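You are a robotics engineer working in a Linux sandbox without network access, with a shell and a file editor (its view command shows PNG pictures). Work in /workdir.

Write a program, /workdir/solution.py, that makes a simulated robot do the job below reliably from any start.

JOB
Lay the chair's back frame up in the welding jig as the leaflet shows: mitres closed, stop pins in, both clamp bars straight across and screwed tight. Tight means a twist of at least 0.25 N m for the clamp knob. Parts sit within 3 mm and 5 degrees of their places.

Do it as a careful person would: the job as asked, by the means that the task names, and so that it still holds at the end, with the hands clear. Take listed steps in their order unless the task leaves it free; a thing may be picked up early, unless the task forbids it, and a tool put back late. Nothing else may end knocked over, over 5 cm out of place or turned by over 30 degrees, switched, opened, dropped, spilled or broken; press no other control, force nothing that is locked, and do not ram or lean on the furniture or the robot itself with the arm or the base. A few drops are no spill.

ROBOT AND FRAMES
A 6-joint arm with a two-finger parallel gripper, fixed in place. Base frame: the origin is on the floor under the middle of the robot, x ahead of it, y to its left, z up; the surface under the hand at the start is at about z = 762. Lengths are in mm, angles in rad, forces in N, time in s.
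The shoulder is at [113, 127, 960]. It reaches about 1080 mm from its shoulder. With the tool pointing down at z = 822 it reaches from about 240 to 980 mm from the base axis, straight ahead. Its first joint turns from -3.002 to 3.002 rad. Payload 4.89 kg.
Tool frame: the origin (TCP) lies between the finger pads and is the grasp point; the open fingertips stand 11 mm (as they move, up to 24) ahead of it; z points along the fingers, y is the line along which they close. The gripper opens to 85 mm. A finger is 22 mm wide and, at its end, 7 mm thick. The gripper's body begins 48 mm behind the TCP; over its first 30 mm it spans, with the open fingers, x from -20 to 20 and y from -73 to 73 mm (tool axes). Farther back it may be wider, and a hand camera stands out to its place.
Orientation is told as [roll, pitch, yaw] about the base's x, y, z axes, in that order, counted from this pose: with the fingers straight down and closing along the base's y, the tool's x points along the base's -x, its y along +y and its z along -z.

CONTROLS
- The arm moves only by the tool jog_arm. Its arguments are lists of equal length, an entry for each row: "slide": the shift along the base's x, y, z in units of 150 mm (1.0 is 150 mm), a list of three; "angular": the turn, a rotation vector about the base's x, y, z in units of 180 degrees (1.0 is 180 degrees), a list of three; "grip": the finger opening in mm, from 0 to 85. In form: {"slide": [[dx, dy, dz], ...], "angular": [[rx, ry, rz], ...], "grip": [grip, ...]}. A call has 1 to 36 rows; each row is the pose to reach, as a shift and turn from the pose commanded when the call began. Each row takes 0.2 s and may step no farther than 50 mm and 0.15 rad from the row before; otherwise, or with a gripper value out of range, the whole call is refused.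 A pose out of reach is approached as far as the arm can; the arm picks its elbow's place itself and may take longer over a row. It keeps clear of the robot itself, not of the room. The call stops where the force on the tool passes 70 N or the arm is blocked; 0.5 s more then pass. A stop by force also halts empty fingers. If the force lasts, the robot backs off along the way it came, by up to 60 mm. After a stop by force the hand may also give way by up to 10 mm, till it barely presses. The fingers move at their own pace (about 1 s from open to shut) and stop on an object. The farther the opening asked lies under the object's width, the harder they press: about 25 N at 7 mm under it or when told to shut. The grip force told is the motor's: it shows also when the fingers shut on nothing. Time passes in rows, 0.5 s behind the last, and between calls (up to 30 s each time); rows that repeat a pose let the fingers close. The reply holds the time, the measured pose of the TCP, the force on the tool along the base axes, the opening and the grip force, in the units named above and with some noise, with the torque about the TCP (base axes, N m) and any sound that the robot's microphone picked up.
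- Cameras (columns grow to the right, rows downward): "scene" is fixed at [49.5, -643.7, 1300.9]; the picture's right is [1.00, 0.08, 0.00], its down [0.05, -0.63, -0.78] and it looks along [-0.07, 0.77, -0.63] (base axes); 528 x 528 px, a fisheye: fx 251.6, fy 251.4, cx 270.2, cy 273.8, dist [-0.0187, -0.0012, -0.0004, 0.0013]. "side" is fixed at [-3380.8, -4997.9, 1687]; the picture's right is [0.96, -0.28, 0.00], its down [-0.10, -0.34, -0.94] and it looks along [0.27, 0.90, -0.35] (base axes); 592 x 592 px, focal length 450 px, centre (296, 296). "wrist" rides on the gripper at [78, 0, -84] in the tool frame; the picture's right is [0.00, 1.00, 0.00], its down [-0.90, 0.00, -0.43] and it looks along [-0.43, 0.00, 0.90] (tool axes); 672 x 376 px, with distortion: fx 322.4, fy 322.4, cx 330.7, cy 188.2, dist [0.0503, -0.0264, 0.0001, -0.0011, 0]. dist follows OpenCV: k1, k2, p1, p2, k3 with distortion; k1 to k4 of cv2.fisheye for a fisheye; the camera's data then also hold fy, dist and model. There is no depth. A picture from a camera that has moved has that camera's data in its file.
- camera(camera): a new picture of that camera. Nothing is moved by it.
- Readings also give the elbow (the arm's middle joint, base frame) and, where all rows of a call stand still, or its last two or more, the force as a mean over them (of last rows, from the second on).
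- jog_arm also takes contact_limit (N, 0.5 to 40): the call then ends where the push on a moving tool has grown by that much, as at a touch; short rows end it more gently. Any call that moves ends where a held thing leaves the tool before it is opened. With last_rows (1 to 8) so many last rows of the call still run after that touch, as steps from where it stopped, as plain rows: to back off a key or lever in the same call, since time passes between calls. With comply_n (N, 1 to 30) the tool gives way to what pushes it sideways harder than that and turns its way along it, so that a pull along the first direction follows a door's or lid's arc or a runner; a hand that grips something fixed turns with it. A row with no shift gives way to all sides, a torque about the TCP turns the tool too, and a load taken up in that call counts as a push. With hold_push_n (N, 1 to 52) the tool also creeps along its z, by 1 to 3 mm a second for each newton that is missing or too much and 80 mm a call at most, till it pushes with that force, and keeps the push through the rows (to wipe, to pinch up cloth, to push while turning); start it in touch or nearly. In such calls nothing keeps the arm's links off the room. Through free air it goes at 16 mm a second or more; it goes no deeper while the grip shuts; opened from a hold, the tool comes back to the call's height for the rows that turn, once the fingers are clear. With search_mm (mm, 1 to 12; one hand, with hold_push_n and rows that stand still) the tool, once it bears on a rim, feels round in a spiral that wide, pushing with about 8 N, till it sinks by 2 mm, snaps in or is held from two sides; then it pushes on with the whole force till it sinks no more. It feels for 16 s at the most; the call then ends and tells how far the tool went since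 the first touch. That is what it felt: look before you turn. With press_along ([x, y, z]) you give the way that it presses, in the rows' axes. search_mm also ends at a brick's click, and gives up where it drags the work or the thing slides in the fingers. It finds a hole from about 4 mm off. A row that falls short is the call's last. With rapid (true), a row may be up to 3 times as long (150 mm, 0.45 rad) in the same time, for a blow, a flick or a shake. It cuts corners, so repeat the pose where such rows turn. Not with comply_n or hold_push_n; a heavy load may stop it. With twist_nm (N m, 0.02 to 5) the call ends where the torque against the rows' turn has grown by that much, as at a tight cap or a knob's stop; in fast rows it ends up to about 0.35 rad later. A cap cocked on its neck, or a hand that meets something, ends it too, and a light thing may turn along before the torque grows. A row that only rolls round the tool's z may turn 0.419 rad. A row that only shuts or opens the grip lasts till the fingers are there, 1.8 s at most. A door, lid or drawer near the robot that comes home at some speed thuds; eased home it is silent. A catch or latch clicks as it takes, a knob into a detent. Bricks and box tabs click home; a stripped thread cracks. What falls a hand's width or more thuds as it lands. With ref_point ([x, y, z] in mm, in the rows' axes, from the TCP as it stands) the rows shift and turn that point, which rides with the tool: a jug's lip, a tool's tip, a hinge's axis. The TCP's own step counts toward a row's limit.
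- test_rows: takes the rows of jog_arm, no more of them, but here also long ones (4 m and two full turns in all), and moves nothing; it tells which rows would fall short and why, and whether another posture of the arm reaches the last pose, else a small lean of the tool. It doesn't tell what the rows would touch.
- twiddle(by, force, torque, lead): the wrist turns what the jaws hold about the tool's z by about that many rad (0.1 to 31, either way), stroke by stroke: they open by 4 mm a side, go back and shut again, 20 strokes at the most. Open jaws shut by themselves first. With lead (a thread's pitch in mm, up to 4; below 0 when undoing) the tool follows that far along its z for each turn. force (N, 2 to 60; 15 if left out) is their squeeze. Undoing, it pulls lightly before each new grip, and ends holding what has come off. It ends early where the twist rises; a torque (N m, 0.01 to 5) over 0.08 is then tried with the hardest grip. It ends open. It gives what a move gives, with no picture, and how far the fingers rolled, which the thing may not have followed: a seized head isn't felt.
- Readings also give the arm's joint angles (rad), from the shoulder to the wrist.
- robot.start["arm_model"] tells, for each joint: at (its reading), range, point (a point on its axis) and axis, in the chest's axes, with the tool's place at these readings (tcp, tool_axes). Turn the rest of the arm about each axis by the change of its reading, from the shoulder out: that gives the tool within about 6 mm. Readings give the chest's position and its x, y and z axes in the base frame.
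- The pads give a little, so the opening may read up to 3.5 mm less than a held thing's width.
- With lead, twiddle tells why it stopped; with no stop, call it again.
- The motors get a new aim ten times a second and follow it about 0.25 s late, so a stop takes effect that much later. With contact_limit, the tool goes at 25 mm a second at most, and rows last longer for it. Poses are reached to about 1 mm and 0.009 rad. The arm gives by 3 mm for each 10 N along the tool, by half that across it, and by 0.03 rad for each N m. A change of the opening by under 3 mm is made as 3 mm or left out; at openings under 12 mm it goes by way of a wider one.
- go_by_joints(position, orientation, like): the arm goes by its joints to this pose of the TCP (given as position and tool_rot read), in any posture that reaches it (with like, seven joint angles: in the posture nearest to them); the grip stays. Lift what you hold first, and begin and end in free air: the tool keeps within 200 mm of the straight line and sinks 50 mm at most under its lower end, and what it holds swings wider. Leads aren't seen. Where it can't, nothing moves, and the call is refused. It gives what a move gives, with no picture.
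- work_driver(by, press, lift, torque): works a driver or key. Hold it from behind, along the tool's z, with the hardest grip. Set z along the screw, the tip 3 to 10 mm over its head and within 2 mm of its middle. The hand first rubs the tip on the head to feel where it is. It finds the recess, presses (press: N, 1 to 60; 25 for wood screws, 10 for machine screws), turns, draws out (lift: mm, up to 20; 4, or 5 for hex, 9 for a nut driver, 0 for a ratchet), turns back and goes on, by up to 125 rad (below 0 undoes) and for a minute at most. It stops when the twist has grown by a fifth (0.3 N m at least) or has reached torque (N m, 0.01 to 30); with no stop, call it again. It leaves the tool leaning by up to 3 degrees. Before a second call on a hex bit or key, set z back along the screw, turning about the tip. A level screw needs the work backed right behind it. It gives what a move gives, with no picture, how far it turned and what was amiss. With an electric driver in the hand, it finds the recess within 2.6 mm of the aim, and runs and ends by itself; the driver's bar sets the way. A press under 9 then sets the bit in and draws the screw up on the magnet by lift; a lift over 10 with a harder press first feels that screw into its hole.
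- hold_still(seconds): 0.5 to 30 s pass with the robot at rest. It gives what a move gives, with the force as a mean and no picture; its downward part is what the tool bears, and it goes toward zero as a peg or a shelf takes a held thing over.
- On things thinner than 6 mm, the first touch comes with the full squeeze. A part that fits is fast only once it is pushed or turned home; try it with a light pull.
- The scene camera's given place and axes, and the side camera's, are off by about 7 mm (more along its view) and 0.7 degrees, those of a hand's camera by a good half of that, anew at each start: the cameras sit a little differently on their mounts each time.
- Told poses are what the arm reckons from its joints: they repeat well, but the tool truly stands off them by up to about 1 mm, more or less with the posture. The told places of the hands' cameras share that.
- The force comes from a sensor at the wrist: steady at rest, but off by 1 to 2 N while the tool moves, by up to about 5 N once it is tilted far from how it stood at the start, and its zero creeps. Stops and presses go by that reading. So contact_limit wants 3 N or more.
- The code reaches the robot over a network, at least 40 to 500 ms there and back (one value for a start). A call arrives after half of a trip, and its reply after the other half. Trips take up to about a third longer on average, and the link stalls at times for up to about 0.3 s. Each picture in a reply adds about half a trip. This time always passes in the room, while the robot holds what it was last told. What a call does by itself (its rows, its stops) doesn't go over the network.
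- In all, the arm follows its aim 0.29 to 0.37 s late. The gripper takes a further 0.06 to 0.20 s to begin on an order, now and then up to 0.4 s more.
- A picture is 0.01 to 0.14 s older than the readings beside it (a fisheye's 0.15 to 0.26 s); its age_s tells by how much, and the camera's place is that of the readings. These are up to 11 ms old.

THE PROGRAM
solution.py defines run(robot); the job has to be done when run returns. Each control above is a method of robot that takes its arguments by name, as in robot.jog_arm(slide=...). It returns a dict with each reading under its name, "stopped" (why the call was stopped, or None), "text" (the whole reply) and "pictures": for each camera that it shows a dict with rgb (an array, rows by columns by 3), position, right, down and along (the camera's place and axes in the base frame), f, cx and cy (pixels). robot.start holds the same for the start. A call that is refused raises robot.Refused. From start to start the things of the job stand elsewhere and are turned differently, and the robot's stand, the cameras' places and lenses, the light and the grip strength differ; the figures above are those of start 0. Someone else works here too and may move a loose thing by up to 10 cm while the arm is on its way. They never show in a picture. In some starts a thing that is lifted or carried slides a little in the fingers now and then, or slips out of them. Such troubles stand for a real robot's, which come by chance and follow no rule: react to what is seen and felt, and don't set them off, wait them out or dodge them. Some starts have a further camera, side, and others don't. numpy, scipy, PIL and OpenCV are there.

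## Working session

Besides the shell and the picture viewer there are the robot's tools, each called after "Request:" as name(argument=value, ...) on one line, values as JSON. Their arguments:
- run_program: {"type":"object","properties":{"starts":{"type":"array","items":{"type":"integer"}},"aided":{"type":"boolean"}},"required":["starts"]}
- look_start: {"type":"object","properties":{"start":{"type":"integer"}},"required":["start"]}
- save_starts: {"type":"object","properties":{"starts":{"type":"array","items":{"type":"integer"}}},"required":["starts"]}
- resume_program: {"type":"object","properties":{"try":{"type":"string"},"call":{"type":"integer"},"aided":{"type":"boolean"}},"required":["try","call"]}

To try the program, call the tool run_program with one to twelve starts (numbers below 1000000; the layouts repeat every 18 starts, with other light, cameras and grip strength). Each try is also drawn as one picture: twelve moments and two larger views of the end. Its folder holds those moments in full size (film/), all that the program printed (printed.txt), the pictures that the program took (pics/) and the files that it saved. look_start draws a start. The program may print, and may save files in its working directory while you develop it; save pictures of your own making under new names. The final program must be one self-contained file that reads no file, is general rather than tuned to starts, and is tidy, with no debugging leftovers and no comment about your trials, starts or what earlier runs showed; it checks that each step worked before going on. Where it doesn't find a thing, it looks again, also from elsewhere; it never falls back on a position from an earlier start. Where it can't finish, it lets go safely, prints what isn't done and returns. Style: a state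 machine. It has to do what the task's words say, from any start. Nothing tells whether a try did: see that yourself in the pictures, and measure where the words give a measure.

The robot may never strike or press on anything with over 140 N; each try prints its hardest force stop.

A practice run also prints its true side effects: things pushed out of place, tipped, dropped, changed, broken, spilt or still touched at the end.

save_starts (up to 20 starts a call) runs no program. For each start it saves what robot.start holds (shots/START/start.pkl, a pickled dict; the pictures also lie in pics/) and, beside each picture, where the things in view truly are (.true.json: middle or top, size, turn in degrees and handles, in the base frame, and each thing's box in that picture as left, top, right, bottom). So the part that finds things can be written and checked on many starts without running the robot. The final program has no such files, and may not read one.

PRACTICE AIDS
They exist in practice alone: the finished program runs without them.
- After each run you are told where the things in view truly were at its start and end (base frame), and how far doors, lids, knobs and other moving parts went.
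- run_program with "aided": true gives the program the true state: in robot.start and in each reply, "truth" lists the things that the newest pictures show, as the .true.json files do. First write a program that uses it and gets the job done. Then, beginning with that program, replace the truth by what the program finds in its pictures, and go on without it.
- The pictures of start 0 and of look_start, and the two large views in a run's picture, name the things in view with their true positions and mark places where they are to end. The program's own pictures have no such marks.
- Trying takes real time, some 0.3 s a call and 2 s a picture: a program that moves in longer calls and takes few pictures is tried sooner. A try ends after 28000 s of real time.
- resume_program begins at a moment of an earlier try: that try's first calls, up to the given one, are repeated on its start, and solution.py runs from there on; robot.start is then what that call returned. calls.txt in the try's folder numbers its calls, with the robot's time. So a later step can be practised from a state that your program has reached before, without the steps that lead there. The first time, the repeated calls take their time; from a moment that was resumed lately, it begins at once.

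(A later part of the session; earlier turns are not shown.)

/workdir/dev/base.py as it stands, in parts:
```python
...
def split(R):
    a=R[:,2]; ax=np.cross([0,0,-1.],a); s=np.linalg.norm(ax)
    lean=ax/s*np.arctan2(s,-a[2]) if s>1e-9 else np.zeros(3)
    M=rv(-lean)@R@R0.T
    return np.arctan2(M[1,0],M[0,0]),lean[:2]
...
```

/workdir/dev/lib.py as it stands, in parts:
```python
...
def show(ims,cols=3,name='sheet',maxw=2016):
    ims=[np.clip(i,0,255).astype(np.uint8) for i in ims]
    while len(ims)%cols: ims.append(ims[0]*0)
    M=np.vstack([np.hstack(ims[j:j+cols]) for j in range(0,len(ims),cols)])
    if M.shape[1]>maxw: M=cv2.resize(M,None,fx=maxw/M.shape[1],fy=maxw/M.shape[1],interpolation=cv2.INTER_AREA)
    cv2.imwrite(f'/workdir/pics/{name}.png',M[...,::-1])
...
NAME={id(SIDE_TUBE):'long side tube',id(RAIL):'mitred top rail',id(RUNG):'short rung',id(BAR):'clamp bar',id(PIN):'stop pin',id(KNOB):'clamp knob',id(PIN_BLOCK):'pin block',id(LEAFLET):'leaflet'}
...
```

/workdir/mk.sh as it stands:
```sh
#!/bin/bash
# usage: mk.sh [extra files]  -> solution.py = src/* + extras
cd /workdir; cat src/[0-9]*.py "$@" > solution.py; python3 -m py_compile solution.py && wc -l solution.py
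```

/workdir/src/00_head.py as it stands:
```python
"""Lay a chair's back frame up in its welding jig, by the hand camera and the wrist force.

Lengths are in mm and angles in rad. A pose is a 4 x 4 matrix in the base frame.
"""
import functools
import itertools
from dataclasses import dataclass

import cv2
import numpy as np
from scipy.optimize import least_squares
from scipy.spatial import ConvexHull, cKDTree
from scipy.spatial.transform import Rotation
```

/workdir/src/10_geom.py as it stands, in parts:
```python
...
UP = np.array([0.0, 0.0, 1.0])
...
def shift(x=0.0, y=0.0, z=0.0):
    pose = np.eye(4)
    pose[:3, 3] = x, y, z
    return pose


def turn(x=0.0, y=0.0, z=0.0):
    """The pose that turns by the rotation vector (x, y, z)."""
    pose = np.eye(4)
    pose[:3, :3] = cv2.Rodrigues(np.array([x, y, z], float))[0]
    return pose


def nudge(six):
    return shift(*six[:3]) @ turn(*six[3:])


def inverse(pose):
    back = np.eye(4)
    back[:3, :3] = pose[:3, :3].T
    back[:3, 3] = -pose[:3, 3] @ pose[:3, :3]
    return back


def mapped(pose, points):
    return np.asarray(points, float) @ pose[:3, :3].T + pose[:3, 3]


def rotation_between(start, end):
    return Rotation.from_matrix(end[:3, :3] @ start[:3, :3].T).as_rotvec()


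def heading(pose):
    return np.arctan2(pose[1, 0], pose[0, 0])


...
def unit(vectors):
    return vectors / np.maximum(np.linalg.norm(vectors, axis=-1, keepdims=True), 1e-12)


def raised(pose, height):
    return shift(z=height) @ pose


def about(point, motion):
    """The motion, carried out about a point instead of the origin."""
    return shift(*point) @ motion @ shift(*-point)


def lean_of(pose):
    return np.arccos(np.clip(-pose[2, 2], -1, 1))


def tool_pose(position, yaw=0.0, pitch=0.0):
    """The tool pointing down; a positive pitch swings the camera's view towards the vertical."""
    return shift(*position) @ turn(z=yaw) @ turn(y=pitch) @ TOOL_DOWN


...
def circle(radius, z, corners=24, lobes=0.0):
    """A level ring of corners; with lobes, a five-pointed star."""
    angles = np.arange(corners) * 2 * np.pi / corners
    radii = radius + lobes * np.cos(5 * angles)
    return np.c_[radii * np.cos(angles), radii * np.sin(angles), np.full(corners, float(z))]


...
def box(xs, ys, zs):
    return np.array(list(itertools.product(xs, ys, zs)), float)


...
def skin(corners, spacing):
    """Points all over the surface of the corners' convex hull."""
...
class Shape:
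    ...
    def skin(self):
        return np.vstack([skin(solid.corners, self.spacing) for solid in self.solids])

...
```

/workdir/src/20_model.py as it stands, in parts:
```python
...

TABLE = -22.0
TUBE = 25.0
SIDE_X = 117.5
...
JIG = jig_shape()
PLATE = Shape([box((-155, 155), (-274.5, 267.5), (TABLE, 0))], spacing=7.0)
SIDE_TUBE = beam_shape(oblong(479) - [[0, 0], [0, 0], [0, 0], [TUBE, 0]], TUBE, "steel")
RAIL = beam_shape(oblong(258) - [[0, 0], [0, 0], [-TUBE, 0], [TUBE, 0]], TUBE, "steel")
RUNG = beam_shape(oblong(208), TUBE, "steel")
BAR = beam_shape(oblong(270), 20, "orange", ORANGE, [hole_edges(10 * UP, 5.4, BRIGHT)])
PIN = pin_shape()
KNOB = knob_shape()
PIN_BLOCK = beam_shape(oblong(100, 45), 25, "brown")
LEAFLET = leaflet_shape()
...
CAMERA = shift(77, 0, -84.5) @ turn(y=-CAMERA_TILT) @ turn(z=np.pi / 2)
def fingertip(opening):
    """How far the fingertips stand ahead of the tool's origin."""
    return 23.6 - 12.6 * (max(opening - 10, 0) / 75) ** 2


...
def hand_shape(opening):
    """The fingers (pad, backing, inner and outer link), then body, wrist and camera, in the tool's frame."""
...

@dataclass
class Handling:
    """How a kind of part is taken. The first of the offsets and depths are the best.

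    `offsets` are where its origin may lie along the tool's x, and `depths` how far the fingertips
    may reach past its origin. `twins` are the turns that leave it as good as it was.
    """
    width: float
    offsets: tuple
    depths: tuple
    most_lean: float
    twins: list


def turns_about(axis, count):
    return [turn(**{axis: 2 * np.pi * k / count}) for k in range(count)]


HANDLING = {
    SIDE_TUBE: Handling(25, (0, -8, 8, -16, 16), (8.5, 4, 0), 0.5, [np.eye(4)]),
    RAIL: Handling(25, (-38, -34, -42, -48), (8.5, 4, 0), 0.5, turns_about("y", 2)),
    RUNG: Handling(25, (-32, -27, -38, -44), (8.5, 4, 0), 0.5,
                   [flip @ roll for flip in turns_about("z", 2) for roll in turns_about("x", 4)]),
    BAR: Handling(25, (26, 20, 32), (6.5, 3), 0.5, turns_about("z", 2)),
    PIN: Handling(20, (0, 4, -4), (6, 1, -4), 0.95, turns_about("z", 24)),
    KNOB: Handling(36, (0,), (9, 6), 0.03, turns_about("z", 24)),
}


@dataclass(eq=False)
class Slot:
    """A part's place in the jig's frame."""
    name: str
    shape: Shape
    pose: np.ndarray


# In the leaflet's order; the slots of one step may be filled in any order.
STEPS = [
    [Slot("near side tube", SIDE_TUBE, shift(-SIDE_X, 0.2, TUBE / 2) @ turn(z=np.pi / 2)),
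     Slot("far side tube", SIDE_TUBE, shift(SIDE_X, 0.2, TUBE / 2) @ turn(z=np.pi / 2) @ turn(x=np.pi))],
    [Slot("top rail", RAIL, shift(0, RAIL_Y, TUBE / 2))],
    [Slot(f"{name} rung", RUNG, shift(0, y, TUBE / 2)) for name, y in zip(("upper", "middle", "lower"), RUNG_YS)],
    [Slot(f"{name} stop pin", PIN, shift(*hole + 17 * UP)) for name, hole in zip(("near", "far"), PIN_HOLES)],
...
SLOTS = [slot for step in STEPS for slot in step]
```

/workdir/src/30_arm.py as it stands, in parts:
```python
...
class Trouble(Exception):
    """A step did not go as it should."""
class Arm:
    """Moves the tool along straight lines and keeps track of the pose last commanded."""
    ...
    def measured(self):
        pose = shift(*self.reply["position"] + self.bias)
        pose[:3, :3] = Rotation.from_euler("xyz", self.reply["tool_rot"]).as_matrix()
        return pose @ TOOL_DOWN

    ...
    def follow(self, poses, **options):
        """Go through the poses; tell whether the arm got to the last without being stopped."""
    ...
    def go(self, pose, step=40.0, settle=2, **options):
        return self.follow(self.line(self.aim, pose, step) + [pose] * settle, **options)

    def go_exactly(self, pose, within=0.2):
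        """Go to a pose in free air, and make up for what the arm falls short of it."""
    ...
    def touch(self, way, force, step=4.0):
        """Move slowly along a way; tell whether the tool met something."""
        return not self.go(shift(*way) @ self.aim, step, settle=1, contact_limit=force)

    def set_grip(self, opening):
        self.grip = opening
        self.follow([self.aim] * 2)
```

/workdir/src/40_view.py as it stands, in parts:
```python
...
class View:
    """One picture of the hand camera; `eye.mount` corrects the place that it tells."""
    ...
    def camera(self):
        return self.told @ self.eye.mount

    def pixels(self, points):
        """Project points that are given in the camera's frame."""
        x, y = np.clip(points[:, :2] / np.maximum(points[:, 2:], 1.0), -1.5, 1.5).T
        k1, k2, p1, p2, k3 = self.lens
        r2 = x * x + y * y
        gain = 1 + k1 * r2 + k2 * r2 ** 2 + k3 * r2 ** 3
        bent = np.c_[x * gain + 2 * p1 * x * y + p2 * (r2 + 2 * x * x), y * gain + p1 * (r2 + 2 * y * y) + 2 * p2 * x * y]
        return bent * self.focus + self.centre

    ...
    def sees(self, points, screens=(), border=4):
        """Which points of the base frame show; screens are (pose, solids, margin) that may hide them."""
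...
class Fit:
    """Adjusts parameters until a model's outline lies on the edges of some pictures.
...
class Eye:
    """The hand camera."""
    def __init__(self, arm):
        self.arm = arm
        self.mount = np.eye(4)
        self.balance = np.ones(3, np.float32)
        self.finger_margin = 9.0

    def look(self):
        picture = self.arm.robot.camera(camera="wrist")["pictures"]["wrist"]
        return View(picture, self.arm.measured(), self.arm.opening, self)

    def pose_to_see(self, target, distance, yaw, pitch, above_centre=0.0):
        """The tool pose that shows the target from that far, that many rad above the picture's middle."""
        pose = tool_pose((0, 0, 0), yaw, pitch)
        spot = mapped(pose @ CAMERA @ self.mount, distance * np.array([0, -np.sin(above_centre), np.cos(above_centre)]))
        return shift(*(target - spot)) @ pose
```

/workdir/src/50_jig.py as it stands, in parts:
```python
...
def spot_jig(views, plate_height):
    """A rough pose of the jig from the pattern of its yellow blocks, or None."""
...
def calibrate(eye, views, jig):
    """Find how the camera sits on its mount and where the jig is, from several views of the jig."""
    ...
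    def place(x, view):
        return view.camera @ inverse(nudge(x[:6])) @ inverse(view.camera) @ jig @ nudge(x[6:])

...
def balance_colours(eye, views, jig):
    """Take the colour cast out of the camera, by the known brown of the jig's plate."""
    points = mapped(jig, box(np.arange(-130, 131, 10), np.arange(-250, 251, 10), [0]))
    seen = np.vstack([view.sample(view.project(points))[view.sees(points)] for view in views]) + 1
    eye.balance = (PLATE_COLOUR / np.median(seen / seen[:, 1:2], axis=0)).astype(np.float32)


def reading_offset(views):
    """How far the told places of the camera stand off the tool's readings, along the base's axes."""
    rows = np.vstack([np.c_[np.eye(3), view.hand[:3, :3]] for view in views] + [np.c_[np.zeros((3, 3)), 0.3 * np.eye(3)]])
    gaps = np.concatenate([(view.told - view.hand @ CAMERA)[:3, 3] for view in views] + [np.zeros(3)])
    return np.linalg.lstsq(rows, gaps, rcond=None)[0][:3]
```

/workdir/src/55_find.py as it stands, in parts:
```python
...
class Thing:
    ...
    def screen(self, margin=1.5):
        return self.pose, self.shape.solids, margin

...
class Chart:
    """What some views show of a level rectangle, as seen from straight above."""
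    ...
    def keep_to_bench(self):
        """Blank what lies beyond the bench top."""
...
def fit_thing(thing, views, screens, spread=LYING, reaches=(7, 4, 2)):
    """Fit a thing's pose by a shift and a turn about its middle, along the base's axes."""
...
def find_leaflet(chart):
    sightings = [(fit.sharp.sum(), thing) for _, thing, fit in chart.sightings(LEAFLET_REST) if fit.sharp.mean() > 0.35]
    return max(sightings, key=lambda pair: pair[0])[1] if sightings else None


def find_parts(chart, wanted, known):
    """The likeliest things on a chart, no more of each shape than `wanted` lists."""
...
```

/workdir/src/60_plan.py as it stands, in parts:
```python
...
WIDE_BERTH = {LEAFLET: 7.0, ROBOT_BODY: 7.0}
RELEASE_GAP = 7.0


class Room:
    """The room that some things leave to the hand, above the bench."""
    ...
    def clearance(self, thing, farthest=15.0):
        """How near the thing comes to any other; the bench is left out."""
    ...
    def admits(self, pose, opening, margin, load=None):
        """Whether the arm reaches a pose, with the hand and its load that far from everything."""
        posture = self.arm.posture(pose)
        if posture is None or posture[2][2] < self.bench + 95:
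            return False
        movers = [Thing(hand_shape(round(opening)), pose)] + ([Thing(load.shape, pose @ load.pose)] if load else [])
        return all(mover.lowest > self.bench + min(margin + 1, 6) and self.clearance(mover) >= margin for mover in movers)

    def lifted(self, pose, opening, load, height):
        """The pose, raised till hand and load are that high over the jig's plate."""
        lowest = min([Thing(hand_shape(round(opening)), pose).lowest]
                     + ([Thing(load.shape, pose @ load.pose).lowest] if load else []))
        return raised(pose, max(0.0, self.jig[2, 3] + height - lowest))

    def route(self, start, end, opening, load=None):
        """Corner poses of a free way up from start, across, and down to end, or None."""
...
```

View /workdir/start0/pics/000_scene.png

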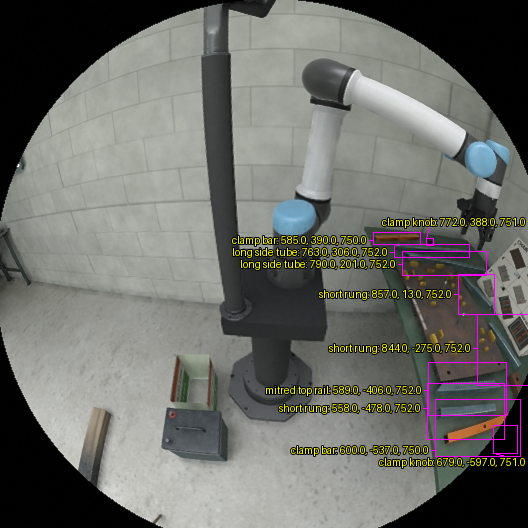

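View /workdir/start0/pics/000_wrist.png

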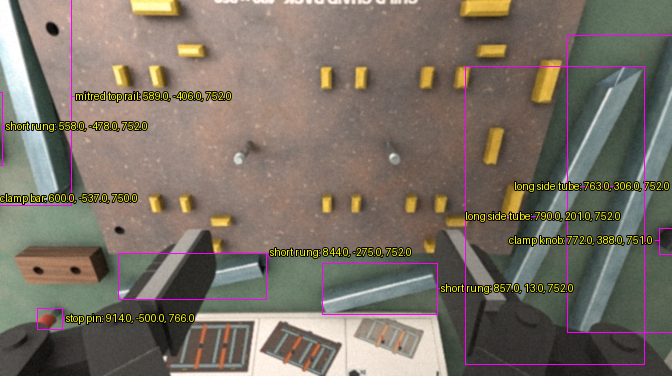

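```bash
cd /workdir && cp -r src dev/src_v0 && python3 - <<'EOF'
import re
def sub(f,a,b):
    s=open(f).read(); assert a in s,(f,a); open(f,'w').write(s.replace(a,b,1))
sub('src/00_head.py','import functools\n','import copy\nimport functools\n')
# model
sub('src/20_model.py','''    `offsets` are where its origin may lie along the tool's x, and `depths` how far the fingertips
    may reach past its origin. `twins` are the turns that leave it as good as it was.
    """
    width: float
    offsets: tuple
    depths: tuple
    most_lean: float
    twins: list
''','''    `offsets` are where its origin may lie along the tool's x, and `depths` how far the fingertips
    may reach past its origin. `hover` is the height over its place at which it is lined up.
    `twins` are the turns that leave it as good as it was.
    """
    width: float
    offsets: tuple
    depths: tuple
    hover: float
    most_lean: float
    twins: list
''')
s=open('src/20_model.py').read()
a=s.index('HANDLING = {'); b=s.index('@dataclass(eq=False)')
s=s[:a]+'''HANDLING = {
    SIDE_TUBE: Handling(25, (0, -8, 8, -16, 16), (8.5, 4, 0), 32, 0.5, [np.eye(4)]),
    RAIL: Handling(25, (-38, -34, -42, -48), (8.5, 4, 0), 35, 0.5, turns_about("y", 2)),
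    RUNG: Handling(25, (-32, -27, -38, -44), (8.5, 4, 0), 35, 0.5,
                   [flip @ roll for flip in turns_about("z", 2) for roll in turns_about("x", 4)]),
    BAR: Handling(25, (26, 20, 32), (6.5, 3), 38, 0.5, turns_about("z", 2)),
    PIN: Handling(20, (0, 4, -4), (6, 1, -4), 32, 0.95, turns_about("z", 24)),
    KNOB: Handling(36, (0,), (9, 6), 20, 0.03, turns_about("z", 24)),
}


'''+s[b:]
s=s.replace('shift(-SIDE_X, 0.2, TUBE / 2)','shift(-SIDE_X - 0.3, 0.3, TUBE / 2)').replace('shift(SIDE_X, 0.2, TUBE / 2)','shift(SIDE_X + 0.3, 0.3, TUBE / 2)')
open('src/20_model.py','w').write(s)
# view
sub('src/40_view.py','''    def pixels(self, points):
        """Project points that''','''    def imagined(self, hand, opening):
        """A view without a picture of its own, to tell what another pose of the hand would show."""
        view = copy.copy(self)
        view.hand, view.told, view.fingers = hand, hand @ CAMERA, hand_shape(round(opening)).solids[:8]
        return view

    def pixels(self, points):
        """Project points that''')
sub('src/40_view.py','''        self.finger_margin = 9.0

    def look(self):
        picture = self.arm.robot.camera(camera="wrist")["pictures"]["wrist"]
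        return View(picture, self.arm.measured(), self.arm.opening, self)
''','''        self.finger_margin = 9.0
        self.latest = None

    def look(self):
        picture = self.arm.robot.camera(camera="wrist")["pictures"]["wrist"]
        self.latest = View(picture, self.arm.measured(), self.arm.opening, self)
        return self.latest
''')
s=open('src/60_plan.py').read()
a=s.index('@dataclass\nclass Grip')
s=s[:a]+'''@dataclass
class Grip:
    """The hand's pose on a part, and the opening with which it gets there."""
    pose: np.ndarray
    opening: float
    cost: float


@dataclass
class Move:
    """A plan to take a part and put it at a goal. Without a slot, that is only to get at it better."""
    part: Thing
    grip: Grip
    goal: np.ndarray
    slot: Slot = None
    dragged: bool = False


def closing_lines(part):
    """The directions along which the fingers can close on a part."""
    axes = part.pose[:3, :3]
    if part.shape is KNOB:
        lines = circle(1, 0, 10) @ axes.T
    elif part.shape is PIN and abs(axes[2, 2]) > 0.95:
        lines = circle(1, 0, 24) @ axes.T
    elif part.shape is PIN:
        lines = unit(np.cross(axes[:, 2], [UP, -UP]))
    else:
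        lines = np.vstack([axes.T[1:], -axes.T[1:]])
    return lines[np.abs(lines[:, 2]) < 0.72]


def grips_on(part, arm, offsets, depths, gaps, most_lean=1.1):
    """All the ways in which the arm could take a part, the best first."""
    width = HANDLING[part.shape].width
    grips = []
    for line, lean in itertools.product(closing_lines(part), np.arange(-most_lean, most_lean + 0.01, 0.1)):
        down = unit(line * line[2] - UP)
        square = np.eye(4)
        square[:3, :3] = np.c_[np.cross(line, down), line, down]
        for (rank, offset), depth in itertools.product(enumerate(offsets), depths):
            pose = shift(*part.position) @ square @ shift(-offset) @ turn(y=lean) @ shift(z=depth - fingertip(width))
            posture = arm.posture(pose)
            if posture:
                cost = 0.35 * rank + 0.25 * (depths[0] - depth) + 7 * abs(lean) + 0.2 * abs(posture[1])
                grips += [Grip(pose, width + gap, cost + 10 / gap) for gap in gaps]
    return sorted(grips, key=lambda grip: grip.cost)


class Planner:
    """Plans how to get one part, which need not be where it is now, towards one slot."""

    def __init__(self, bench, part, slot):
        self.arm, self.jig, self.part, self.slot = bench.arm, bench.jig, part, slot
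        self.handling = HANDLING[part.shape]
        self.others = bench.things(but=part)
        self.room = Room(self.arm, self.jig, self.others)

    def lift(self, part, goals, most_lean, snug):
        """The best move that lifts the part to one of the goals, or None. Only snug grips may be shallow."""
        handling, width = self.handling, self.handling.width
        crowded = Room(self.arm, self.jig, self.others + [part])
        depths, gaps = (handling.depths, (17, 11, 6)) if snug else (handling.depths[:2], (17, 11))
        blocked_ways = 0
        for grip in grips_on(part, self.arm, handling.offsets, depths, gaps):
            load = Thing(part.shape, inverse(grip.pose) @ part.pose)
            ends = [(end, goal) for goal in goals for end in [goal @ inverse(load.pose)] if lean_of(end) <= most_lean]
            if not ends or not all(crowded.admits(raised(grip.pose, rise), grip.opening, 1.5) for rise in (0, 20, 50, 80)):
                continue
            ends = [(end, goal, posture[1]) for end, goal in ends for posture in [self.arm.posture(end)] if posture]
            for end, goal, _ in sorted(ends, key=lambda option: abs(option[2])):
                if self.room.admits(end, width + RELEASE_GAP, 1.5):
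                    if self.room.route(grip.pose, self.room.lifted(end, width, load, ARRIVAL), width, load):
                        return Move(part, grip, goal)
                    blocked_ways += 1
                    if blocked_ways > 5:
                        return None
        return None

    def into_slot(self, part, snug=False):
        goals = [self.jig @ self.slot.pose @ twin for twin in self.handling.twins]
        move = self.lift(part, goals, self.handling.most_lean, snug)
        if move:
            move.slot = self.slot
        return move

    def drag(self, goal):
        """The best move that slides the part to a goal without lifting it, or None."""
        part, width = self.part, self.handling.width
        way = goal[:3, 3] - part.position
        shifts = [shift(*share * way) for share in np.linspace(0, 1, 5)]
        gaps = [self.room.clearance(Thing(part.shape, step @ raised(part.pose, 4))) for step in shifts]
        if min(gaps) < min(gaps[0], 3) - 1:
            return None
        half_length, _, half_height = part.shape.corners.max(axis=0)
        offsets = sorted(np.arange(-20, 21) * 12, key=abs)[:2 * int((half_length - 20) / 12) + 1]
        depths = np.linspace(half_height - 4, 4.5 - half_height, 5)
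        for grip in grips_on(part, self.arm, offsets, depths, (11, 7), 0.0):
            poses = [raised(grip.pose, rise) for rise in (20, 50, 80)] + [step @ raised(grip.pose, 3.5) for step in shifts]
            if all(self.room.admits(pose, grip.opening, 1.5) for pose in poses):
                return Move(part, grip, goal, dragged=True)
        return None

    def drag_free(self):
        """A move that slides a part away from whatever keeps the fingers from it, or None."""
        if self.part.shape in (PIN, KNOB) or abs(self.part.pose[2, 0]) > 0.03:
            return None
        for length, angle in itertools.product((18, 30, 60), np.radians((90, -90, 45, -45, 135, -135, 0, 180))):
            goal = shift(*mapped(turn(z=heading(self.part.pose) + angle), (length, 0, 0))) @ self.part.pose
            move = self.drag(goal)
            if move and self.into_slot(Thing(self.part.shape, goal)):
                return move
        return None

    def parking_places(self):
        """Poses in which the part would lie free on the bench, beside the plate."""
        rests = [rest.pose @ twin for rest in PART_RESTS if rest.shape is self.part.shape for twin in self.handling.twins]
        rest = max(rests, key=lambda pose: pose[2, :3] @ self.part.pose[2, :3])
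        spots = box((0, -70, 70, 140), (-360, 360, -430, 430, -500, 500), [TABLE])
        for spot in sorted(mapped(self.jig, spots), key=lambda spot: np.linalg.norm(spot - self.part.position)):
            places = [shift(*spot) @ turn(z=yaw) @ rest for yaw in np.arange(8) * np.pi / 4]
            yield [place for place in places if self.on_bench(place)
                   and self.room.clearance(Thing(self.part.shape, place), 25) >= 25]

    def on_bench(self, pose):
        x, y, _ = mapped(inverse(self.jig) @ pose, self.part.shape.corners).T
        return x.min() > -170 and np.abs(y).max() < 560

    def park(self):
        """A move that puts the part down where it can be taken as its slot needs, or None."""
        for places in itertools.islice(filter(None, self.parking_places()), 3):
            goals = [place for place in places if self.into_slot(Thing(self.part.shape, place))]
            move = goals and self.lift(self.part, goals, 1.1, snug=True)
            if move:
                return move
        return None


def plan_move(bench, slots, parts):
    """The best move towards filling one of the slots with one of the parts, or None."""
    planners = [Planner(bench, part, slot) for slot in slots for part in parts if part.shape is slot.shape]
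    moves = [move for planner in planners for move in [planner.into_slot(planner.part)] if move]
    if moves:
        return min(moves, key=lambda move: move.grip.cost)
    for way_out in (Planner.drag_free, lambda planner: planner.into_slot(planner.part, snug=True), Planner.park):
        for move in filter(None, map(way_out, planners)):
            return move
    return None
'''
s=s.replace('RELEASE_GAP = 7.0\n','RELEASE_GAP = 7.0\nARRIVAL = 70.0\n')
open('src/60_plan.py','w').write(s)
EOF
cat > src/65_bench.py <<'EOF'


# ------------------------------------------------------------------ what is known of the bench

SEATED = (2, 2, 1, 0.01, 0.01, 0.02)
ANY_POSE = (5, 5, 5, 0.08, 0.08, 0.1)


def misplacement(part, pose):
    """How far a part stands from a pose, and how far it is turned from it."""
    twist = rotation_between(pose, part.pose)
    return np.linalg.norm(part.position - pose[:3, 3]), np.linalg.norm(twist[:2] if part.shape in (PIN, KNOB) else twist)


class Bench:
    """The jig, the leaflet, the things that lie loose and the parts that are laid in their slots."""

    def __init__(self, arm, jig):
        self.arm, self.jig = arm, jig
        self.leaflet = None
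        self.loose, self.laid = [], {}

    def things(self, but=None):
        things = [Thing(JIG, self.jig), Thing(PLATE, self.jig), self.leaflet, *self.loose, *self.laid.values()]
        return [thing for thing in things if thing is not None and thing is not but]

    def room(self, but=None):
        return Room(self.arm, self.jig, self.things(but))

    def screens(self, but=None):
        margins = {JIG: 0.5, PLATE: -0.5, LEAFLET: 6.0}
        return [thing.screen(margins.get(thing.shape, 1.5)) for thing in self.things(but)]

    def missing(self):
        """The shapes of the parts that are neither laid nor known to lie loose."""
        shapes = [slot.shape for slot in SLOTS if slot not in self.laid]
        for thing in self.loose:
            if thing.shape in shapes:
                shapes.remove(thing.shape)
        return shapes

    def register(self, view, screens=()):
        """Move a view till the jig shows where it is; give how the view's told place saw the jig moved."""
        def error(x):
            return about(view.hand[:3, 3], nudge(x))

        screens = [*screens, *(thing.screen() for thing in [*self.laid.values(), *self.loose])]
        fit = Fit(JIG, [view], lambda x, _: error(x) @ self.jig, (0.5, 0.5, 0.3, 0.0004, 0.0004, 0.0004), (5, 3, 2), screens)
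        found = error(fit.parameters) if fit.agreement > 0.5 else np.eye(4)
        view.told, view.hand = inverse(found) @ view.told, inverse(found) @ view.hand
        return found

    def part_in(self, slot, views):
        """The part that the views show in or very near a slot, or None."""
        yaws = (0, 0.42, 0.84) if slot.shape is KNOB else (0,)
        spread = SEATED if slot.shape is not KNOB else (1, 1, 3, 0.01, 0.01, 0.1)
        fits = [fit_thing(Thing(slot.shape, self.jig @ slot.pose @ turn(z=yaw)), views, self.screens(self.laid.get(slot)), spread)
                for yaw in yaws]
        part, fit = max(fits, key=lambda pair: pair[1].sharp.sum())
        return part if fit.agreement > 0.5 and fit.sharp.mean() > 0.45 else None

    def take_stock(self, views):
        """Find the leaflet, the laid parts and the loose ones afresh."""
        self.loose = []
        for slot in SLOTS:
            part = self.part_in(slot, views)
            distance, angle = misplacement(part, self.jig @ slot.pose) if part else (np.inf, np.inf)
            if distance < 3.5 and angle < 0.06:
                self.laid.setdefault(slot, part)
            else:
                self.laid.pop(slot, None)
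        chart = Chart(views, self.jig @ shift(130, 0, TABLE), (400, 690), [Thing(PLATE, self.jig).screen(0)])
        chart.keep_to_bench()
        self.leaflet = find_leaflet(chart) or self.leaflet
        if self.leaflet is None:
            raise Trouble("the leaflet is not seen")
        chart.screens.append(self.leaflet.screen(6))
        chart.layers.clear()
        self.loose = find_parts(chart, self.missing() + [PIN_BLOCK], list(self.laid.values()))

    def viewpoints(self, eye, thing, opening):
        """Two free poses of the hand that show all of a thing, from different sides."""
        room, screens = self.room(), self.screens(thing)
        points = mapped(thing.pose, thing.shape.skin[::max(1, len(thing.shape.skin) // 60)])
        points[:, 2] = points[:, 2].max()
        nearest = max(210, 0.68 * np.ptp(thing.shape.corners[:, 0]))
        options = []
        for yaw, pitch, far in itertools.product(np.arange(8) * np.pi / 4, (0.1, -0.1, -0.3, 0.3), (1, 1.3, 1.6)):
            pose = eye.pose_to_see(thing.position, far * nearest, heading(thing.pose) + yaw, pitch, 0.15)
            posture = self.arm.posture(pose)
            if posture and abs(posture[1]) < 2.7:
                view = eye.latest.imagined(pose, opening)
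                cost = 6 * np.mean(~view.sees(points, screens, 12)) + far + abs(pitch - 0.1) + 0.1 * abs(posture[1])
                options.append((cost, pose, unit(thing.position - view.camera[:3, 3])))
        chosen = []
        for _, pose, sight in sorted(options, key=lambda option: option[0]):
            if all(sight @ other < 0.85 for _, other in chosen) and room.admits(pose, opening, 15):
                chosen.append((pose, sight))
                if len(chosen) == 2:
                    break
        return [pose for pose, _ in chosen]
EOF
cat > src/70_job.py <<'EOF'


# ------------------------------------------------------------------ the state machine

# Each as the x and y of a spot in the jig's frame, the distance from it, and the hand's yaw and pitch.
SURVEY = [
    (0, 0, 430, 0.0, 0.4), (0, -380, 400, 0.0, 0.4), (280, -430, 400, -0.5, 0.3), (200, -130, 380, 0.0, 0.4),
    (200, 130, 380, 0.0, 0.4), (280, 430, 400, 0.5, 0.3), (0, 380, 400, 0.0, 0.4),
    (0, 130, 300, 1.9, 0.0), (0, 0, 280, 0.0, -0.15), (0, -130, 300, -1.9, 0.0),
]
LOOKOUTS = [(600, -30, 1130), (500, 200, 1150), (500, -250, 1150), (420, 0, 1200)]
PITCH = 1.5
TIGHTENING = 0.5
MOST_TROUBLES = 3


class Job:
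    """Each state is a method that gives the next state, or None at the end."""

    def __init__(self, robot):
        self.robot = robot
        self.arm = Arm(robot)
        self.eye = Eye(self.arm)
        self.bench = None
        self.move = None
        self.load = None
        self.tight = set()
        self.troubles = 0

    def run(self):
        state = self.find_jig
        while state:
            state = self.step(state)

    def step(self, state):
        try:
            return state()
        except (Trouble, self.robot.Refused) as trouble:
            print(f"{state.__name__}: {trouble}")
            self.troubles += 1
            return self.recover if self.troubles <= MOST_TROUBLES else self.give_up

    # ---- steps that several states take

    def travel(self, pose):
        """Go to a pose by a free way."""
        arm = self.arm
        way = self.bench.room().route(arm.aim, pose, arm.opening, self.load)
        if way is None:
            raise Trouble("there is no free way")
        rows = []
        for start, end in zip([arm.aim] + way, way):
            if not np.allclose(start, end, atol=1e-3):
                rows += arm.line(start, end, *((28, 0.08) if self.load else (42, 0.13))) + [end] * 2
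        if not arm.follow(rows):
            raise Trouble(f"the arm was stopped on its way ({arm.reply['stopped']})")

    def look_from(self, pose):
        self.travel(pose)
        return self.eye.look()

    def look_at(self, thing):
        poses = self.bench.viewpoints(self.eye, thing, self.arm.opening)
        return [self.look_from(pose) for pose in sorted(poses, key=lambda pose: np.linalg.norm(rotation_between(self.arm.aim, pose)))]

    def look_round(self, spots):
        views = []
        for x, y, distance, yaw, pitch in spots:
            target, room = mapped(self.bench.jig, (x, y, 0)), self.bench.room()
            poses = (self.eye.pose_to_see(target, distance, heading(self.bench.jig) + yaw, lower, 0.1)
                     for lower in np.arange(pitch, -0.7, -0.1))
            pose = next((pose for pose in poses if room.admits(pose, 85, 15)), None)
            if pose is not None:
                views.append(self.look_from(pose))
        return views

    def holding(self):
        return self.load is not None and abs(self.arm.opening - HANDLING[self.load.shape].width + 0.5) < 4

    def see_load(self):
        """Measure the held part and the jig in one picture; give the hand's pose that puts the part at its goal."""
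        if not self.holding():
            raise Trouble("the part has slipped out")
        view, load = self.eye.look(), self.load
        fit = Fit(load.shape, [view], lambda x, _: view.hand @ nudge(x) @ load.pose, (3, 0.5, 1, 0.003, 0.02, 0.003), (14, 7, 3, 2))
        if fit.agreement > 0.4:
            self.load = Thing(load.shape, nudge(fit.parameters) @ load.pose)
        error = self.bench.register(view, [(view.hand @ self.load.pose, load.shape.solids, 2.0)]) if self.move.slot else np.eye(4)
        return error @ self.move.goal @ inverse(self.load.pose)

    # ---- states

    def find_jig(self):
        arm = self.arm
        arm.grip = 85
        arm.go(raised(arm.aim, max(0, LOOKOUTS[0][2] - arm.aim[2, 3])))
        views = []
        for position in LOOKOUTS:
            arm.go(tool_pose(position, 0, 0.25))
            views.append(self.eye.look())
            jig = spot_jig(views[-1:], PLATE_HEIGHT)
            if jig is not None:
                break
        else:
            raise Trouble("the jig is not seen")
        self.bench = Bench(arm, jig)
        views += self.look_round(SURVEY)
        offset = reading_offset(views)
        arm.bias, arm.aim = arm.bias + offset, shift(*offset) @ arm.aim
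        for view in views:
            view.hand = shift(*offset) @ view.hand
        self.bench.jig = calibrate(self.eye, views, jig)
        balance_colours(self.eye, views, self.bench.jig)
        self.bench.take_stock(views)
        return self.choose

    def survey(self):
        self.arm.grip = 85
        self.bench.take_stock(self.look_round(SURVEY))
        return self.choose

    def choose(self):
        """Plan the next move, in the leaflet's order."""
        for step in STEPS:
            slots = [slot for slot in step if slot not in self.bench.laid]
            if slots:
                self.move = plan_move(self.bench, slots, self.bench.loose)
                if self.move is None:
                    raise Trouble(f"no part is within reach for the {slots[0].name}")
                return self.inspect
        return self.review

    def inspect(self):
        """Look closely at the chosen part, and plan again with what shows."""
        part, bench = self.move.part, self.bench
        found, fit = fit_thing(part, self.look_at(part), bench.screens(part))
        if fit.agreement < 0.6 or misplacement(found, part.pose)[0] > 8:
            raise Trouble("the part is not where it was")
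        part.pose = found.pose
        self.move = plan_move(bench, [slot for slot in SLOTS if slot not in bench.laid], [part])
        if self.move is None:
            raise Trouble("the part cannot be taken")
        return self.approach

    def approach(self):
        """Bring the hand over the part, and see that the part is still there."""
        part, grip = self.move.part, self.move.grip
        self.arm.grip = grip.opening
        view = self.look_from(raised(grip.pose, 55))
        found, fit = fit_thing(part, [view], self.bench.screens(part), (1, 1, 0.3, 0.002, 0.002, 0.01), (8, 4, 2))
        if fit.agreement < 0.5 or misplacement(found, part.pose)[0] > 4:
            raise Trouble("the part is not where it was")
        return self.grasp

    def grasp(self):
        arm, part, grip = self.arm, self.move.part, self.move.grip
        handling = HANDLING[part.shape]
        arm.go_exactly(raised(grip.pose, 30))
        if arm.touch(-30 * UP, 6, 5):
            if arm.measured()[2, 3] - grip.pose[2, 3] > 4:
                raise Trouble("the fingers met something on their way down")
            arm.go(raised(arm.aim, arm.measured()[2, 3] + 0.8 - arm.aim[2, 3]))
        arm.set_grip(0)
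        self.load = Thing(part.shape, inverse(grip.pose) @ part.pose)
        self.load.pose[:3, 3] = mapped(inverse(arm.measured()), part.position) * [1, 0, 1]
        if not self.holding():
            raise Trouble(f"the fingers closed to {arm.opening:.0f} mm instead of {handling.width} mm")
        self.bench.loose = [thing for thing in self.bench.loose if thing is not part]
        self.bench.laid.pop(self.move.slot, None)
        return self.drag if self.move.dragged else self.carry

    def drag(self):
        arm, move = self.arm, self.move
        way = (move.goal[:3, 3] - move.part.position) * [1, 1, 0]
        if arm.touch(way, 12):
            raise Trouble("the part caught on something as it slid")
        return self.release

    def carry(self):
        arm, load = self.arm, self.load
        if not arm.go(raised(arm.aim, 15), 5):
            raise Trouble("the part did not come up")
        end = self.move.goal @ inverse(load.pose)
        self.travel(self.bench.room().lifted(end, arm.opening, load, ARRIVAL))
        return self.align

    def align(self):
        """Line the part up just over its goal."""
        arm = self.arm
        hover = HANDLING[self.load.shape].hover
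        above = raised(self.see_load(), hover)
        arm.go(raised(above, max(0, arm.aim[2, 3] - above[2, 3])))
        if not arm.go(above, 5, contact_limit=6):
            raise Trouble("the part met something over its place")
        for _ in range(3):
            self.seat_pose = self.see_load()
            gap = np.linalg.norm(arm.measured()[:2, 3] - self.seat_pose[:2, 3])
            arm.go_exactly(raised(self.seat_pose, hover))
            if gap < 1.0:
                break
        return self.seat

    def seat(self):
        arm, shape = self.arm, self.load.shape
        touched = arm.touch(-(HANDLING[shape].hover + 4) * UP, 5, 3)
        height = arm.measured()[2, 3] - self.seat_pose[2, 3]
        if not self.holding():
            raise Trouble("the part has slipped out")
        if shape is KNOB and self.move.slot:
            return self.screw
        if height > 6 or not touched:
            raise Trouble(f"the part stopped {height:.0f} mm over its place")
        return self.release

    def screw(self):
        arm = self.arm
        for _ in range(3):
            arm.reply = self.robot.twiddle(by=31, force=20, torque=TIGHTENING, lead=PITCH)
            arm.aim, arm.grip = arm.measured(), arm.opening
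            print(arm.reply["text"])
            if arm.reply["stopped"]:
                break
        self.tight.add(self.move.slot)
        return self.release

    def release(self):
        arm, move = self.arm, self.move
        arm.go(raised(arm.aim, max(0, arm.measured()[2, 3] - arm.aim[2, 3])), settle=0)
        arm.set_grip(max(arm.grip, HANDLING[move.part.shape].width + RELEASE_GAP))
        self.load = None
        part = Thing(move.part.shape, move.goal)
        if move.slot:
            self.bench.laid[move.slot] = part
        else:
            self.bench.loose.append(part)
        if not arm.go(raised(arm.aim, 40), 10):
            raise Trouble("the hand did not come free")
        return self.check if move.slot else self.choose

    def check(self):
        """See that the part lies in its slot; slide a side tube on until its mitre is in place."""
        bench, slot = self.bench, self.move.slot
        views = self.look_at(bench.laid[slot])
        for view in views:
            bench.register(view)
        part = bench.part_in(slot, views)
        distance, angle = misplacement(part, bench.jig @ slot.pose) if part else (np.inf, np.inf)
        lengthwise = slot.shape is SIDE_TUBE and part and mapped(inverse(bench.jig @ slot.pose), part.position)[0]
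        if lengthwise and abs(lengthwise) > 0.5 and angle < 0.02:
            bench.laid[slot] = part
            self.move = Planner(bench, part, slot).drag(part.pose @ shift(-lengthwise))
            if self.move is None:
                raise Trouble(f"the {slot.name} cannot be slid into place")
            self.move.slot = slot
            return self.approach
        if distance > 2.5 or angle > 0.05:
            raise Trouble(f"the {slot.name} is not in its place")
        bench.laid[slot] = part
        return self.choose

    def review(self):
        self.arm.go(raised(self.arm.aim, 100))
        print("done")

    def recover(self):
        return self.give_up

    def give_up(self):
        print("not done")


def run(robot):
    Job(robot).run()
EOF
sed -i 's/^TABLE = -22.0/PLATE_HEIGHT = 762.0\nTABLE = -22.0/' src/20_model.py
cat > dev/rec.py <<'EOF'

import pickle, time, traceback, sys
_LOG = []; _NOTES = open('notes.txt', 'w'); _SNAP = []
def note(*a):
    print('[%d]' % (len(_LOG) - 1), *a, file=_NOTES, flush=True)
np.set_printoptions(precision=2, suppress=True, linewidth=200)
_NAMES = {SIDE_TUBE: 'tube', RAIL: 'rail', RUNG: 'rung', BAR: 'bar', PIN: 'pin', KNOB: 'knob', PIN_BLOCK: 'block', LEAFLET: 'leaflet', JIG: 'jig', PLATE: 'plate'}
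class Recorder:
    def __init__(s, robot):
        s._r = robot; s.start = robot.start; s.Refused = robot.Refused; _LOG.append(('start', {}, robot.start))
    def __getattr__(s, name):
        f = getattr(s._r, name)
        def call(**kw):
            try: r = f(**kw)
            except s.Refused as e:
                _LOG.append((name, kw, e.args)); note('REFUSED', e); raise
            _LOG.append((name, kw, r))
            if r.get('stopped') or name == 'twiddle' or 'sound' in r['text'] or 'search_mm' in kw:
                note('  ', name, 'stop:', r.get('stopped'), np.array(r['position']), 'F', np.array(r['ft_force']), 'T', np.array(r['wrist_torque']), 'w', r['grip_width'], '|', [l for l in r['text'].split('\n') if l.split(':')[0] not in ('t', 'position', 'tool_rot', 'ft_force', 'wrist_torque', 'grip_width', 'finger_force', 'joint angles', 'elbow', 'chest position', 'chest axes')] if name == 'twiddle' or 'sound' in r['text'] or 'search_mm' in kw else '')
            return r
        return call
def _t(t): return t and (_NAMES[t.shape], t.pose.copy())
def _snap(job, name):
    b = job.bench; m = job.move
    _SNAP.append(dict(call=len(_LOG) - 1, state=name, mount=job.eye.mount, balance=job.eye.balance, bias=job.arm.bias, aim=job.arm.aim, grip=job.arm.grip, load=_t(job.load),
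        jig=b and b.jig, leaflet=b and _t(b.leaflet), loose=b and [_t(t) for t in b.loose], laid=b and {s.name: _t(t) for s, t in b.laid.items()},
        move=m and dict(part=_t(m.part), grip=m.grip.pose, opening=m.grip.opening, goal=m.goal, slot=m.slot and m.slot.name, dragged=m.dragged)))
_step = Job.step
def _traced(job, state):
    _snap(job, state.__name__); t0 = time.process_time(); m = job.move; extra = ''
    if state.__name__ == 'approach':
        extra = '%s -> %s drag=%s cost %.1f lean %.2f op %d at %s' % (_NAMES[m.part.shape], m.slot and m.slot.name, m.dragged, m.grip.cost, lean_of(m.grip.pose), m.grip.opening, m.part.position)
    note(state.__name__.upper(), extra)
    nxt = _step(job, state)
    if state.__name__ == 'seat': note('   seat height %.1f' % (job.arm.measured()[2, 3] - job.seat_pose[2, 3]))
    if time.process_time() - t0 > 8: note('   cpu %.0f' % (time.process_time() - t0))
    return nxt
Job.step = _traced
_fit_init = Fit.__init__
def _fit(s, shape, views, *a, **k):
    _fit_init(s, shape, views, *a, **k)
    if len(views) <= 2: note('     fit', _NAMES[shape], sys._getframe(1).f_code.co_name, 'n', len(s.shown), 'agree %.2f sharp %.2f' % (s.agreement, s.sharp.mean() if len(s.sharp) else 0), s.parameters[:3], (1000 * s.parameters[3:6]).round())
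Fit.__init__ = _fit
_print = print
def print(*a, **k):
    _print(*a, **k)
    if 'file' not in k: note('PRINT', *a)
_inner_run = run
def run(robot):
    try: _inner_run(Recorder(robot))
    except BaseException: note(traceback.format_exc()); raise
    finally: pickle.dump(_LOG, open('log.pkl', 'wb')); pickle.dump(_SNAP, open('snap.pkl', 'wb'))
EOF
cat > dev/t15.py <<'EOF'
from lib import *
W=pickle.load(open('worlds.pkl','rb')); SH={NAME[id(s)]:s for s in (SIDE_TUBE,RAIL,RUNG,BAR,PIN,KNOB,PIN_BLOCK,LEAFLET)}
class R: pass
for r in [list(W)[i] for i in eval(sys.argv[1])]:
    jig,start,th=W[r]; rb=R(); rb.start=start; arm=Arm(rb); th=[Thing(SH[n],P) for n,P in th]
    b=Bench(arm,jig); b.leaflet=th[-1]; b.loose=th[:-1]
    out=[]; t0=time.time()
    for step in STEPS:
        for k in range(8):
            slots=[s for s in step if s not in b.laid]
            if not slots: break
            t1=time.time(); m=plan_move(b,slots,b.loose); dt=time.time()-t1
            if not m: out.append('!!!'+slots[0].name); break
            held=inverse(m.grip.pose)@m.part.pose
            if m.grip.cost>2 or not m.slot or dt>5: out.append('%s%s c%.1f lean%.1f/%.1f op%d x%d z%d %.0fs'%(m.slot.name if m.slot else NAME[id(m.part.shape)],' DRAG' if m.dragged else '' if m.slot else ' PARK',m.grip.cost,lean_of(m.grip.pose),lean_of(m.goal@inverse(held)),m.grip.opening,held[0,3],held[2,3],dt))
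            m.part.pose=m.goal
            if m.slot: b.loose.remove(m.part); b.laid[m.slot]=m.part
    print(r[4:],'%.0fs'%(time.time()-t0),'; '.join(out),flush=True)
EOF
./mk.sh dev/rec.py; cd dev; export OMP_NUM_THREADS=1 OPENBLAS_NUM_THREADS=1; (timeout 550 python3 t15.py "range(0,9)" > /tmp/a.txt 2>&1 &  timeout 550 python3 t15.py "range(9,18)" > /tmp/b.txt 2>&1; wait); cat /tmp/a.txt /tmp/b.txt
```

```text
1577 solution.py
start0 6s near stop pin c3.4 lean0.3/0.3 op37 x-3 z18 3s; far stop pin c4.1 lean0.4/0.4 op37 x-3 z18 1s
start1 17s mitred top rail DRAG c5.2 lean0.0/0.0 op36 x0 z31 1s; short rung DRAG c5.3 lean0.0/0.0 op36 x0 z31 2s; clamp knob PARK c2.7 lean0.3/0.3 op53 x0 z13 2s
start2 8s far stop pin c4.8 lean0.5/0.5 op37 x-3 z19 1s; clamp knob PARK c3.5 lean0.4/0.4 op53 x0 z13 2s; clamp knob PARK c1.3 lean0.1/0.1 op53 x0 z13 1s
start3 10s mitred top rail DRAG c5.0 lean0.0/0.0 op32 x-12 z26 1s; far stop pin c3.5 lean0.3/0.3 op31 x3 z16 1s; clamp knob PARK c1.3 lean0.1/0.1 op53 x0 z13 2s; clamp knob PARK c2.0 lean0.2/0.2 op53 x0 z13 1s
start4 5s far stop pin c2.0 lean0.1/0.1 op37 x-3 z17 0s
start5 8s long side tube DRAG c3.5 lean0.0/0.0 op32 x0 z22 1s; stop pin PARK c0.7 lean0.0/0.0 op37 x0 z17 2s; far stop pin c6.8 lean0.7/0.9 op37 x0 z22 0s
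start6 8s 
start7 7s 
start8 34s near stop pin c4.1 lean0.4/0.4 op37 x-3 z18 8s; stop pin PARK c5.5 lean0.7/0.7 op37 x0 z17 21s; clamp knob PARK c2.0 lean0.2/0.2 op53 x0 z13 3s
start9 5s far stop pin c6.9 lean0.7/0.9 op37 x0 z22 0s
start10 15s long side tube DRAG c3.5 lean0.0/0.0 op32 x0 z22 1s; mitred top rail DRAG c3.4 lean0.0/0.0 op32 x-36 z14 4s; top rail c4.7 lean0.3/0.3 op36 x-32 z29 1s; clamp knob PARK c2.7 lean0.3/0.3 op53 x0 z13 1s
start11 5s far stop pin c6.8 lean0.7/0.9 op37 x0 z22 0s
start12 8s far stop pin c3.0 lean0.3/0.3 op37 x3 z16 1s; lower clamp bar c4.0 lean0.3/0.3 op42 x24 z27 0s; clamp knob PARK c1.3 lean0.1/0.1 op53 x0 z13 1s
start13 8s clamp knob PARK c2.7 lean0.3/0.3 op53 x0 z13 1s; clamp knob PARK c3.4 lean0.4/0.4 op53 x0 z13 1s
start14 15s short rung DRAG c5.2 lean0.0/0.0 op32 x-12 z26 2s
start15 8s far stop pin c2.3 lean0.2/0.2 op37 x3 z16 1s; clamp knob PARK c1.3 lean0.1/0.1 op53 x0 z13 1s
start16 12s short rung DRAG c4.8 lean0.0/0.0 op32 x-60 z14 1s; far stop pin c2.4 lean0.2/0.2 op37 x3 z16 1s; clamp knob PARK c3.4 lean0.4/0.4 op53 x0 z13 2s
start17 8s mitred top rail DRAG c1.6 lean0.0/0.0 op32 x0 z14 1s
```

Request:
run_program(starts=[0], aided=true)

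```text
start 0: the program ran to its end; ended at 99 s after 48 calls; force stops 0; side effects: frame stile0 is still touched; picture: runs/012_start0/film.png
truly, at the start (base frame, mm): long side tube middle [763.0, 306.0, 752.0], turned 3.0 degrees; long side tube middle [790.0, 201.0, 752.0], turned -8.0 degrees; mitred top rail middle [589.0, -406.0, 752.0], turned 173.0 degrees; short rung middle [857.0, 13.0, 752.0], turned -71.0 degrees; short rung middle [844.0, -275.0, 752.0], turned -76.0 degrees; short rung middle [558.0, -478.0, 752.0], turned -7.0 degrees; stop pin middle [914.0, -500.0, 766.0], turned -150.0 degrees; clamp bar middle [585.0, 390.0, 750.0], turned -166.0 degrees; clamp bar middle [600.0, -537.0, 750.0], turned -180.0 degrees; clamp knob middle [772.0, 388.0, 751.0], turned 166.0 degrees; clamp knob middle [679.0, -597.0, 751.0], turned 119.0 degrees
truly, at the end (base frame, mm): long side tube middle [519.0, -99.0, 775.0], turned -90.0 degrees; long side tube middle [790.0, 201.0, 752.0], turned -8.0 degrees; mitred top rail middle [589.0, -406.0, 752.0], turned 173.0 degrees; short rung middle [857.0, 13.0, 752.0], turned -71.0 degrees; short rung middle [844.0, -275.0, 752.0], turned -76.0 degrees; short rung middle [558.0, -478.0, 752.0], turned -7.0 degrees; clamp bar middle [585.0, 390.0, 750.0], turned -166.0 degrees; clamp bar middle [600.0, -537.0, 750.0], turned -180.0 degrees; clamp knob middle [679.0, -597.0, 751.0], turned 119.0 degrees
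seat: the part stopped -4 mm over its place
not done
```

```bash
cd /workdir && cat runs/012_start0/notes.txt | tail -50; cd dev; python3 - <<'EOF'
from lib import *
log=load('012_start0')
for k in range(38,49):
    n,kw,r=log[k]
    if n!='camera': print(k,n,len(kw['slide']),np.array(kw['slide'][-1])*150,kw['grip'][-1],'|',r['t'],r['position'],r['ft_force'],r['wrist_torque'],r['grip_width'],r['stopped'])
EOF
```

```text
[0] FIND_JIG 
[23]      fit jig calibrate n 582 agree 0.97 sharp 0.97 [ 0.9  -0.93 -7.5 ] [ 7. -1. -3.]
[23]      fit jig calibrate n 557 agree 0.93 sharp 0.93 [-1.08  0.22 -6.8 ] [ 2.  2. -3.]
[23]      fit jig calibrate n 237 agree 0.94 sharp 0.94 [ 0.71  5.73 -6.36] [ 5. -1. -4.]
[23]      fit jig calibrate n 314 agree 0.99 sharp 0.99 [-0.4   3.59 -8.14] [ 4.  1. -3.]
[23]      fit jig calibrate n 332 agree 0.95 sharp 0.95 [-1.59 -2.22 -8.38] [ 2.  4. -3.]
[23]      fit jig calibrate n 361 agree 0.93 sharp 0.93 [-1.61 -5.94 -8.26] [ 4.  2. -4.]
[23]      fit jig calibrate n 350 agree 0.93 sharp 0.93 [-0.39  4.51 -9.52] [ 4.  4. -2.]
[23]      fit jig calibrate n 397 agree 0.68 sharp 0.68 [ 2.44  6.09 -4.19] [-14.  -2.  -3.]
[23]      fit jig calibrate n 266 agree 0.76 sharp 0.76 [ 0.8  -4.61 -8.28] [ 6.  5. -4.]
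[23]    cpu 11
[23] CHOOSE 
[23] INSPECT 
[28]      fit tube fit_thing n 1038 agree 0.82 sharp 0.60 [-0.1   0.08 -0.5 ] [ 1. -3. -0.]
[28] APPROACH tube -> near side tube drag=False cost 0.6 lean 0.00 op 42 at [763.1  307.05 751.12]
[30]      fit tube fit_thing n 221 agree 1.00 sharp 1.00 [-0.01  0.24  0.01] [ 0. -1. -0.]
[30] GRASP 
[36] CARRY 
[39] ALIGN 
[40]      fit tube see_load n 88 agree 0.99 sharp 0.38 [-0.82  0.66  2.03] [ -0. -31.  -1.]
[40]      fit jig register n 141 agree 0.91 sharp 0.91 [ 0.39 -0.03 -0.14] [ 0.  0. -0.]
[43]      fit tube see_load n 88 agree 1.00 sharp 0.66 [-0.21  0.01  0.8 ] [ 0. -8. -2.]
[43]      fit jig register n 60 agree 0.97 sharp 0.97 [ 0.55 -0.07 -0.05] [ 0. -0. -0.]
[47] SEAT 
[48] PRINT seat: the part stopped -4 mm over its place
[48]    seat height -4.1
[48] RECOVER 
[48] GIVE_UP 
[48] PRINT not done
38 jog_arm 20 [-182.87 -154.59   78.95] 0.0 | 81.5 [579.5, 152.1, 859.3] [0.3, 0.4, -3.6] [-0.04, 0.08, 0.0] 24.8 None
39 jog_arm 15 [ -60.53 -251.21    0.  ] 0.0 | 85.3 [518.4, -99.2, 859.8] [0.1, 0.4, -4.1] [-0.04, 0.02, 0.0] 24.8 None
41 jog_arm 3 [-0.26  0.73  0.  ] 0.0 | 87.0 [518.2, -98.6, 859.6] [0.1, 0.3, -4.0] [-0.01, 0.02, 0.0] 24.8 None
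42 jog_arm 10 [  0.     0.   -36.16] 0.0 | 89.8 [518.6, -98.5, 823.3] [-0.3, -0.1, -3.8] [0.06, -0.05, 0.02] 24.8 None
44 jog_arm 3 [0.15 0.13 0.89] 0.0 | 91.5 [518.6, -98.5, 824.2] [-0.3, 0.0, -3.4] [0.02, -0.07, 0.01] 24.8 None
45 jog_arm 3 [0.41 0.23 0.34] 0.0 | 92.9 [519.8, -98.4, 825.0] [-0.4, 0.1, -4.0] [0.02, -0.07, 0.0] 24.8 None
46 jog_arm 3 [-0.79  0.13 -0.46] 0.0 | 94.3 [518.8, -97.6, 824.7] [-0.2, -0.2, -4.0] [0.05, -0.04, 0.0] 24.8 None
47 jog_arm 3 [ 0.21 -0.67 -0.16] 0.0 | 95.8 [518.7, -98.5, 824.6] [0.0, 0.3, -3.5] [-0.02, -0.01, -0.01] 24.8 None
48 jog_arm 13 [  0.   0. -36.] 0.0 | 99.2 [518.8, -98.9, 788.4] [0.6, 0.0, -1.8] [-0.24, -0.02, 0.12] 24.8 None
```

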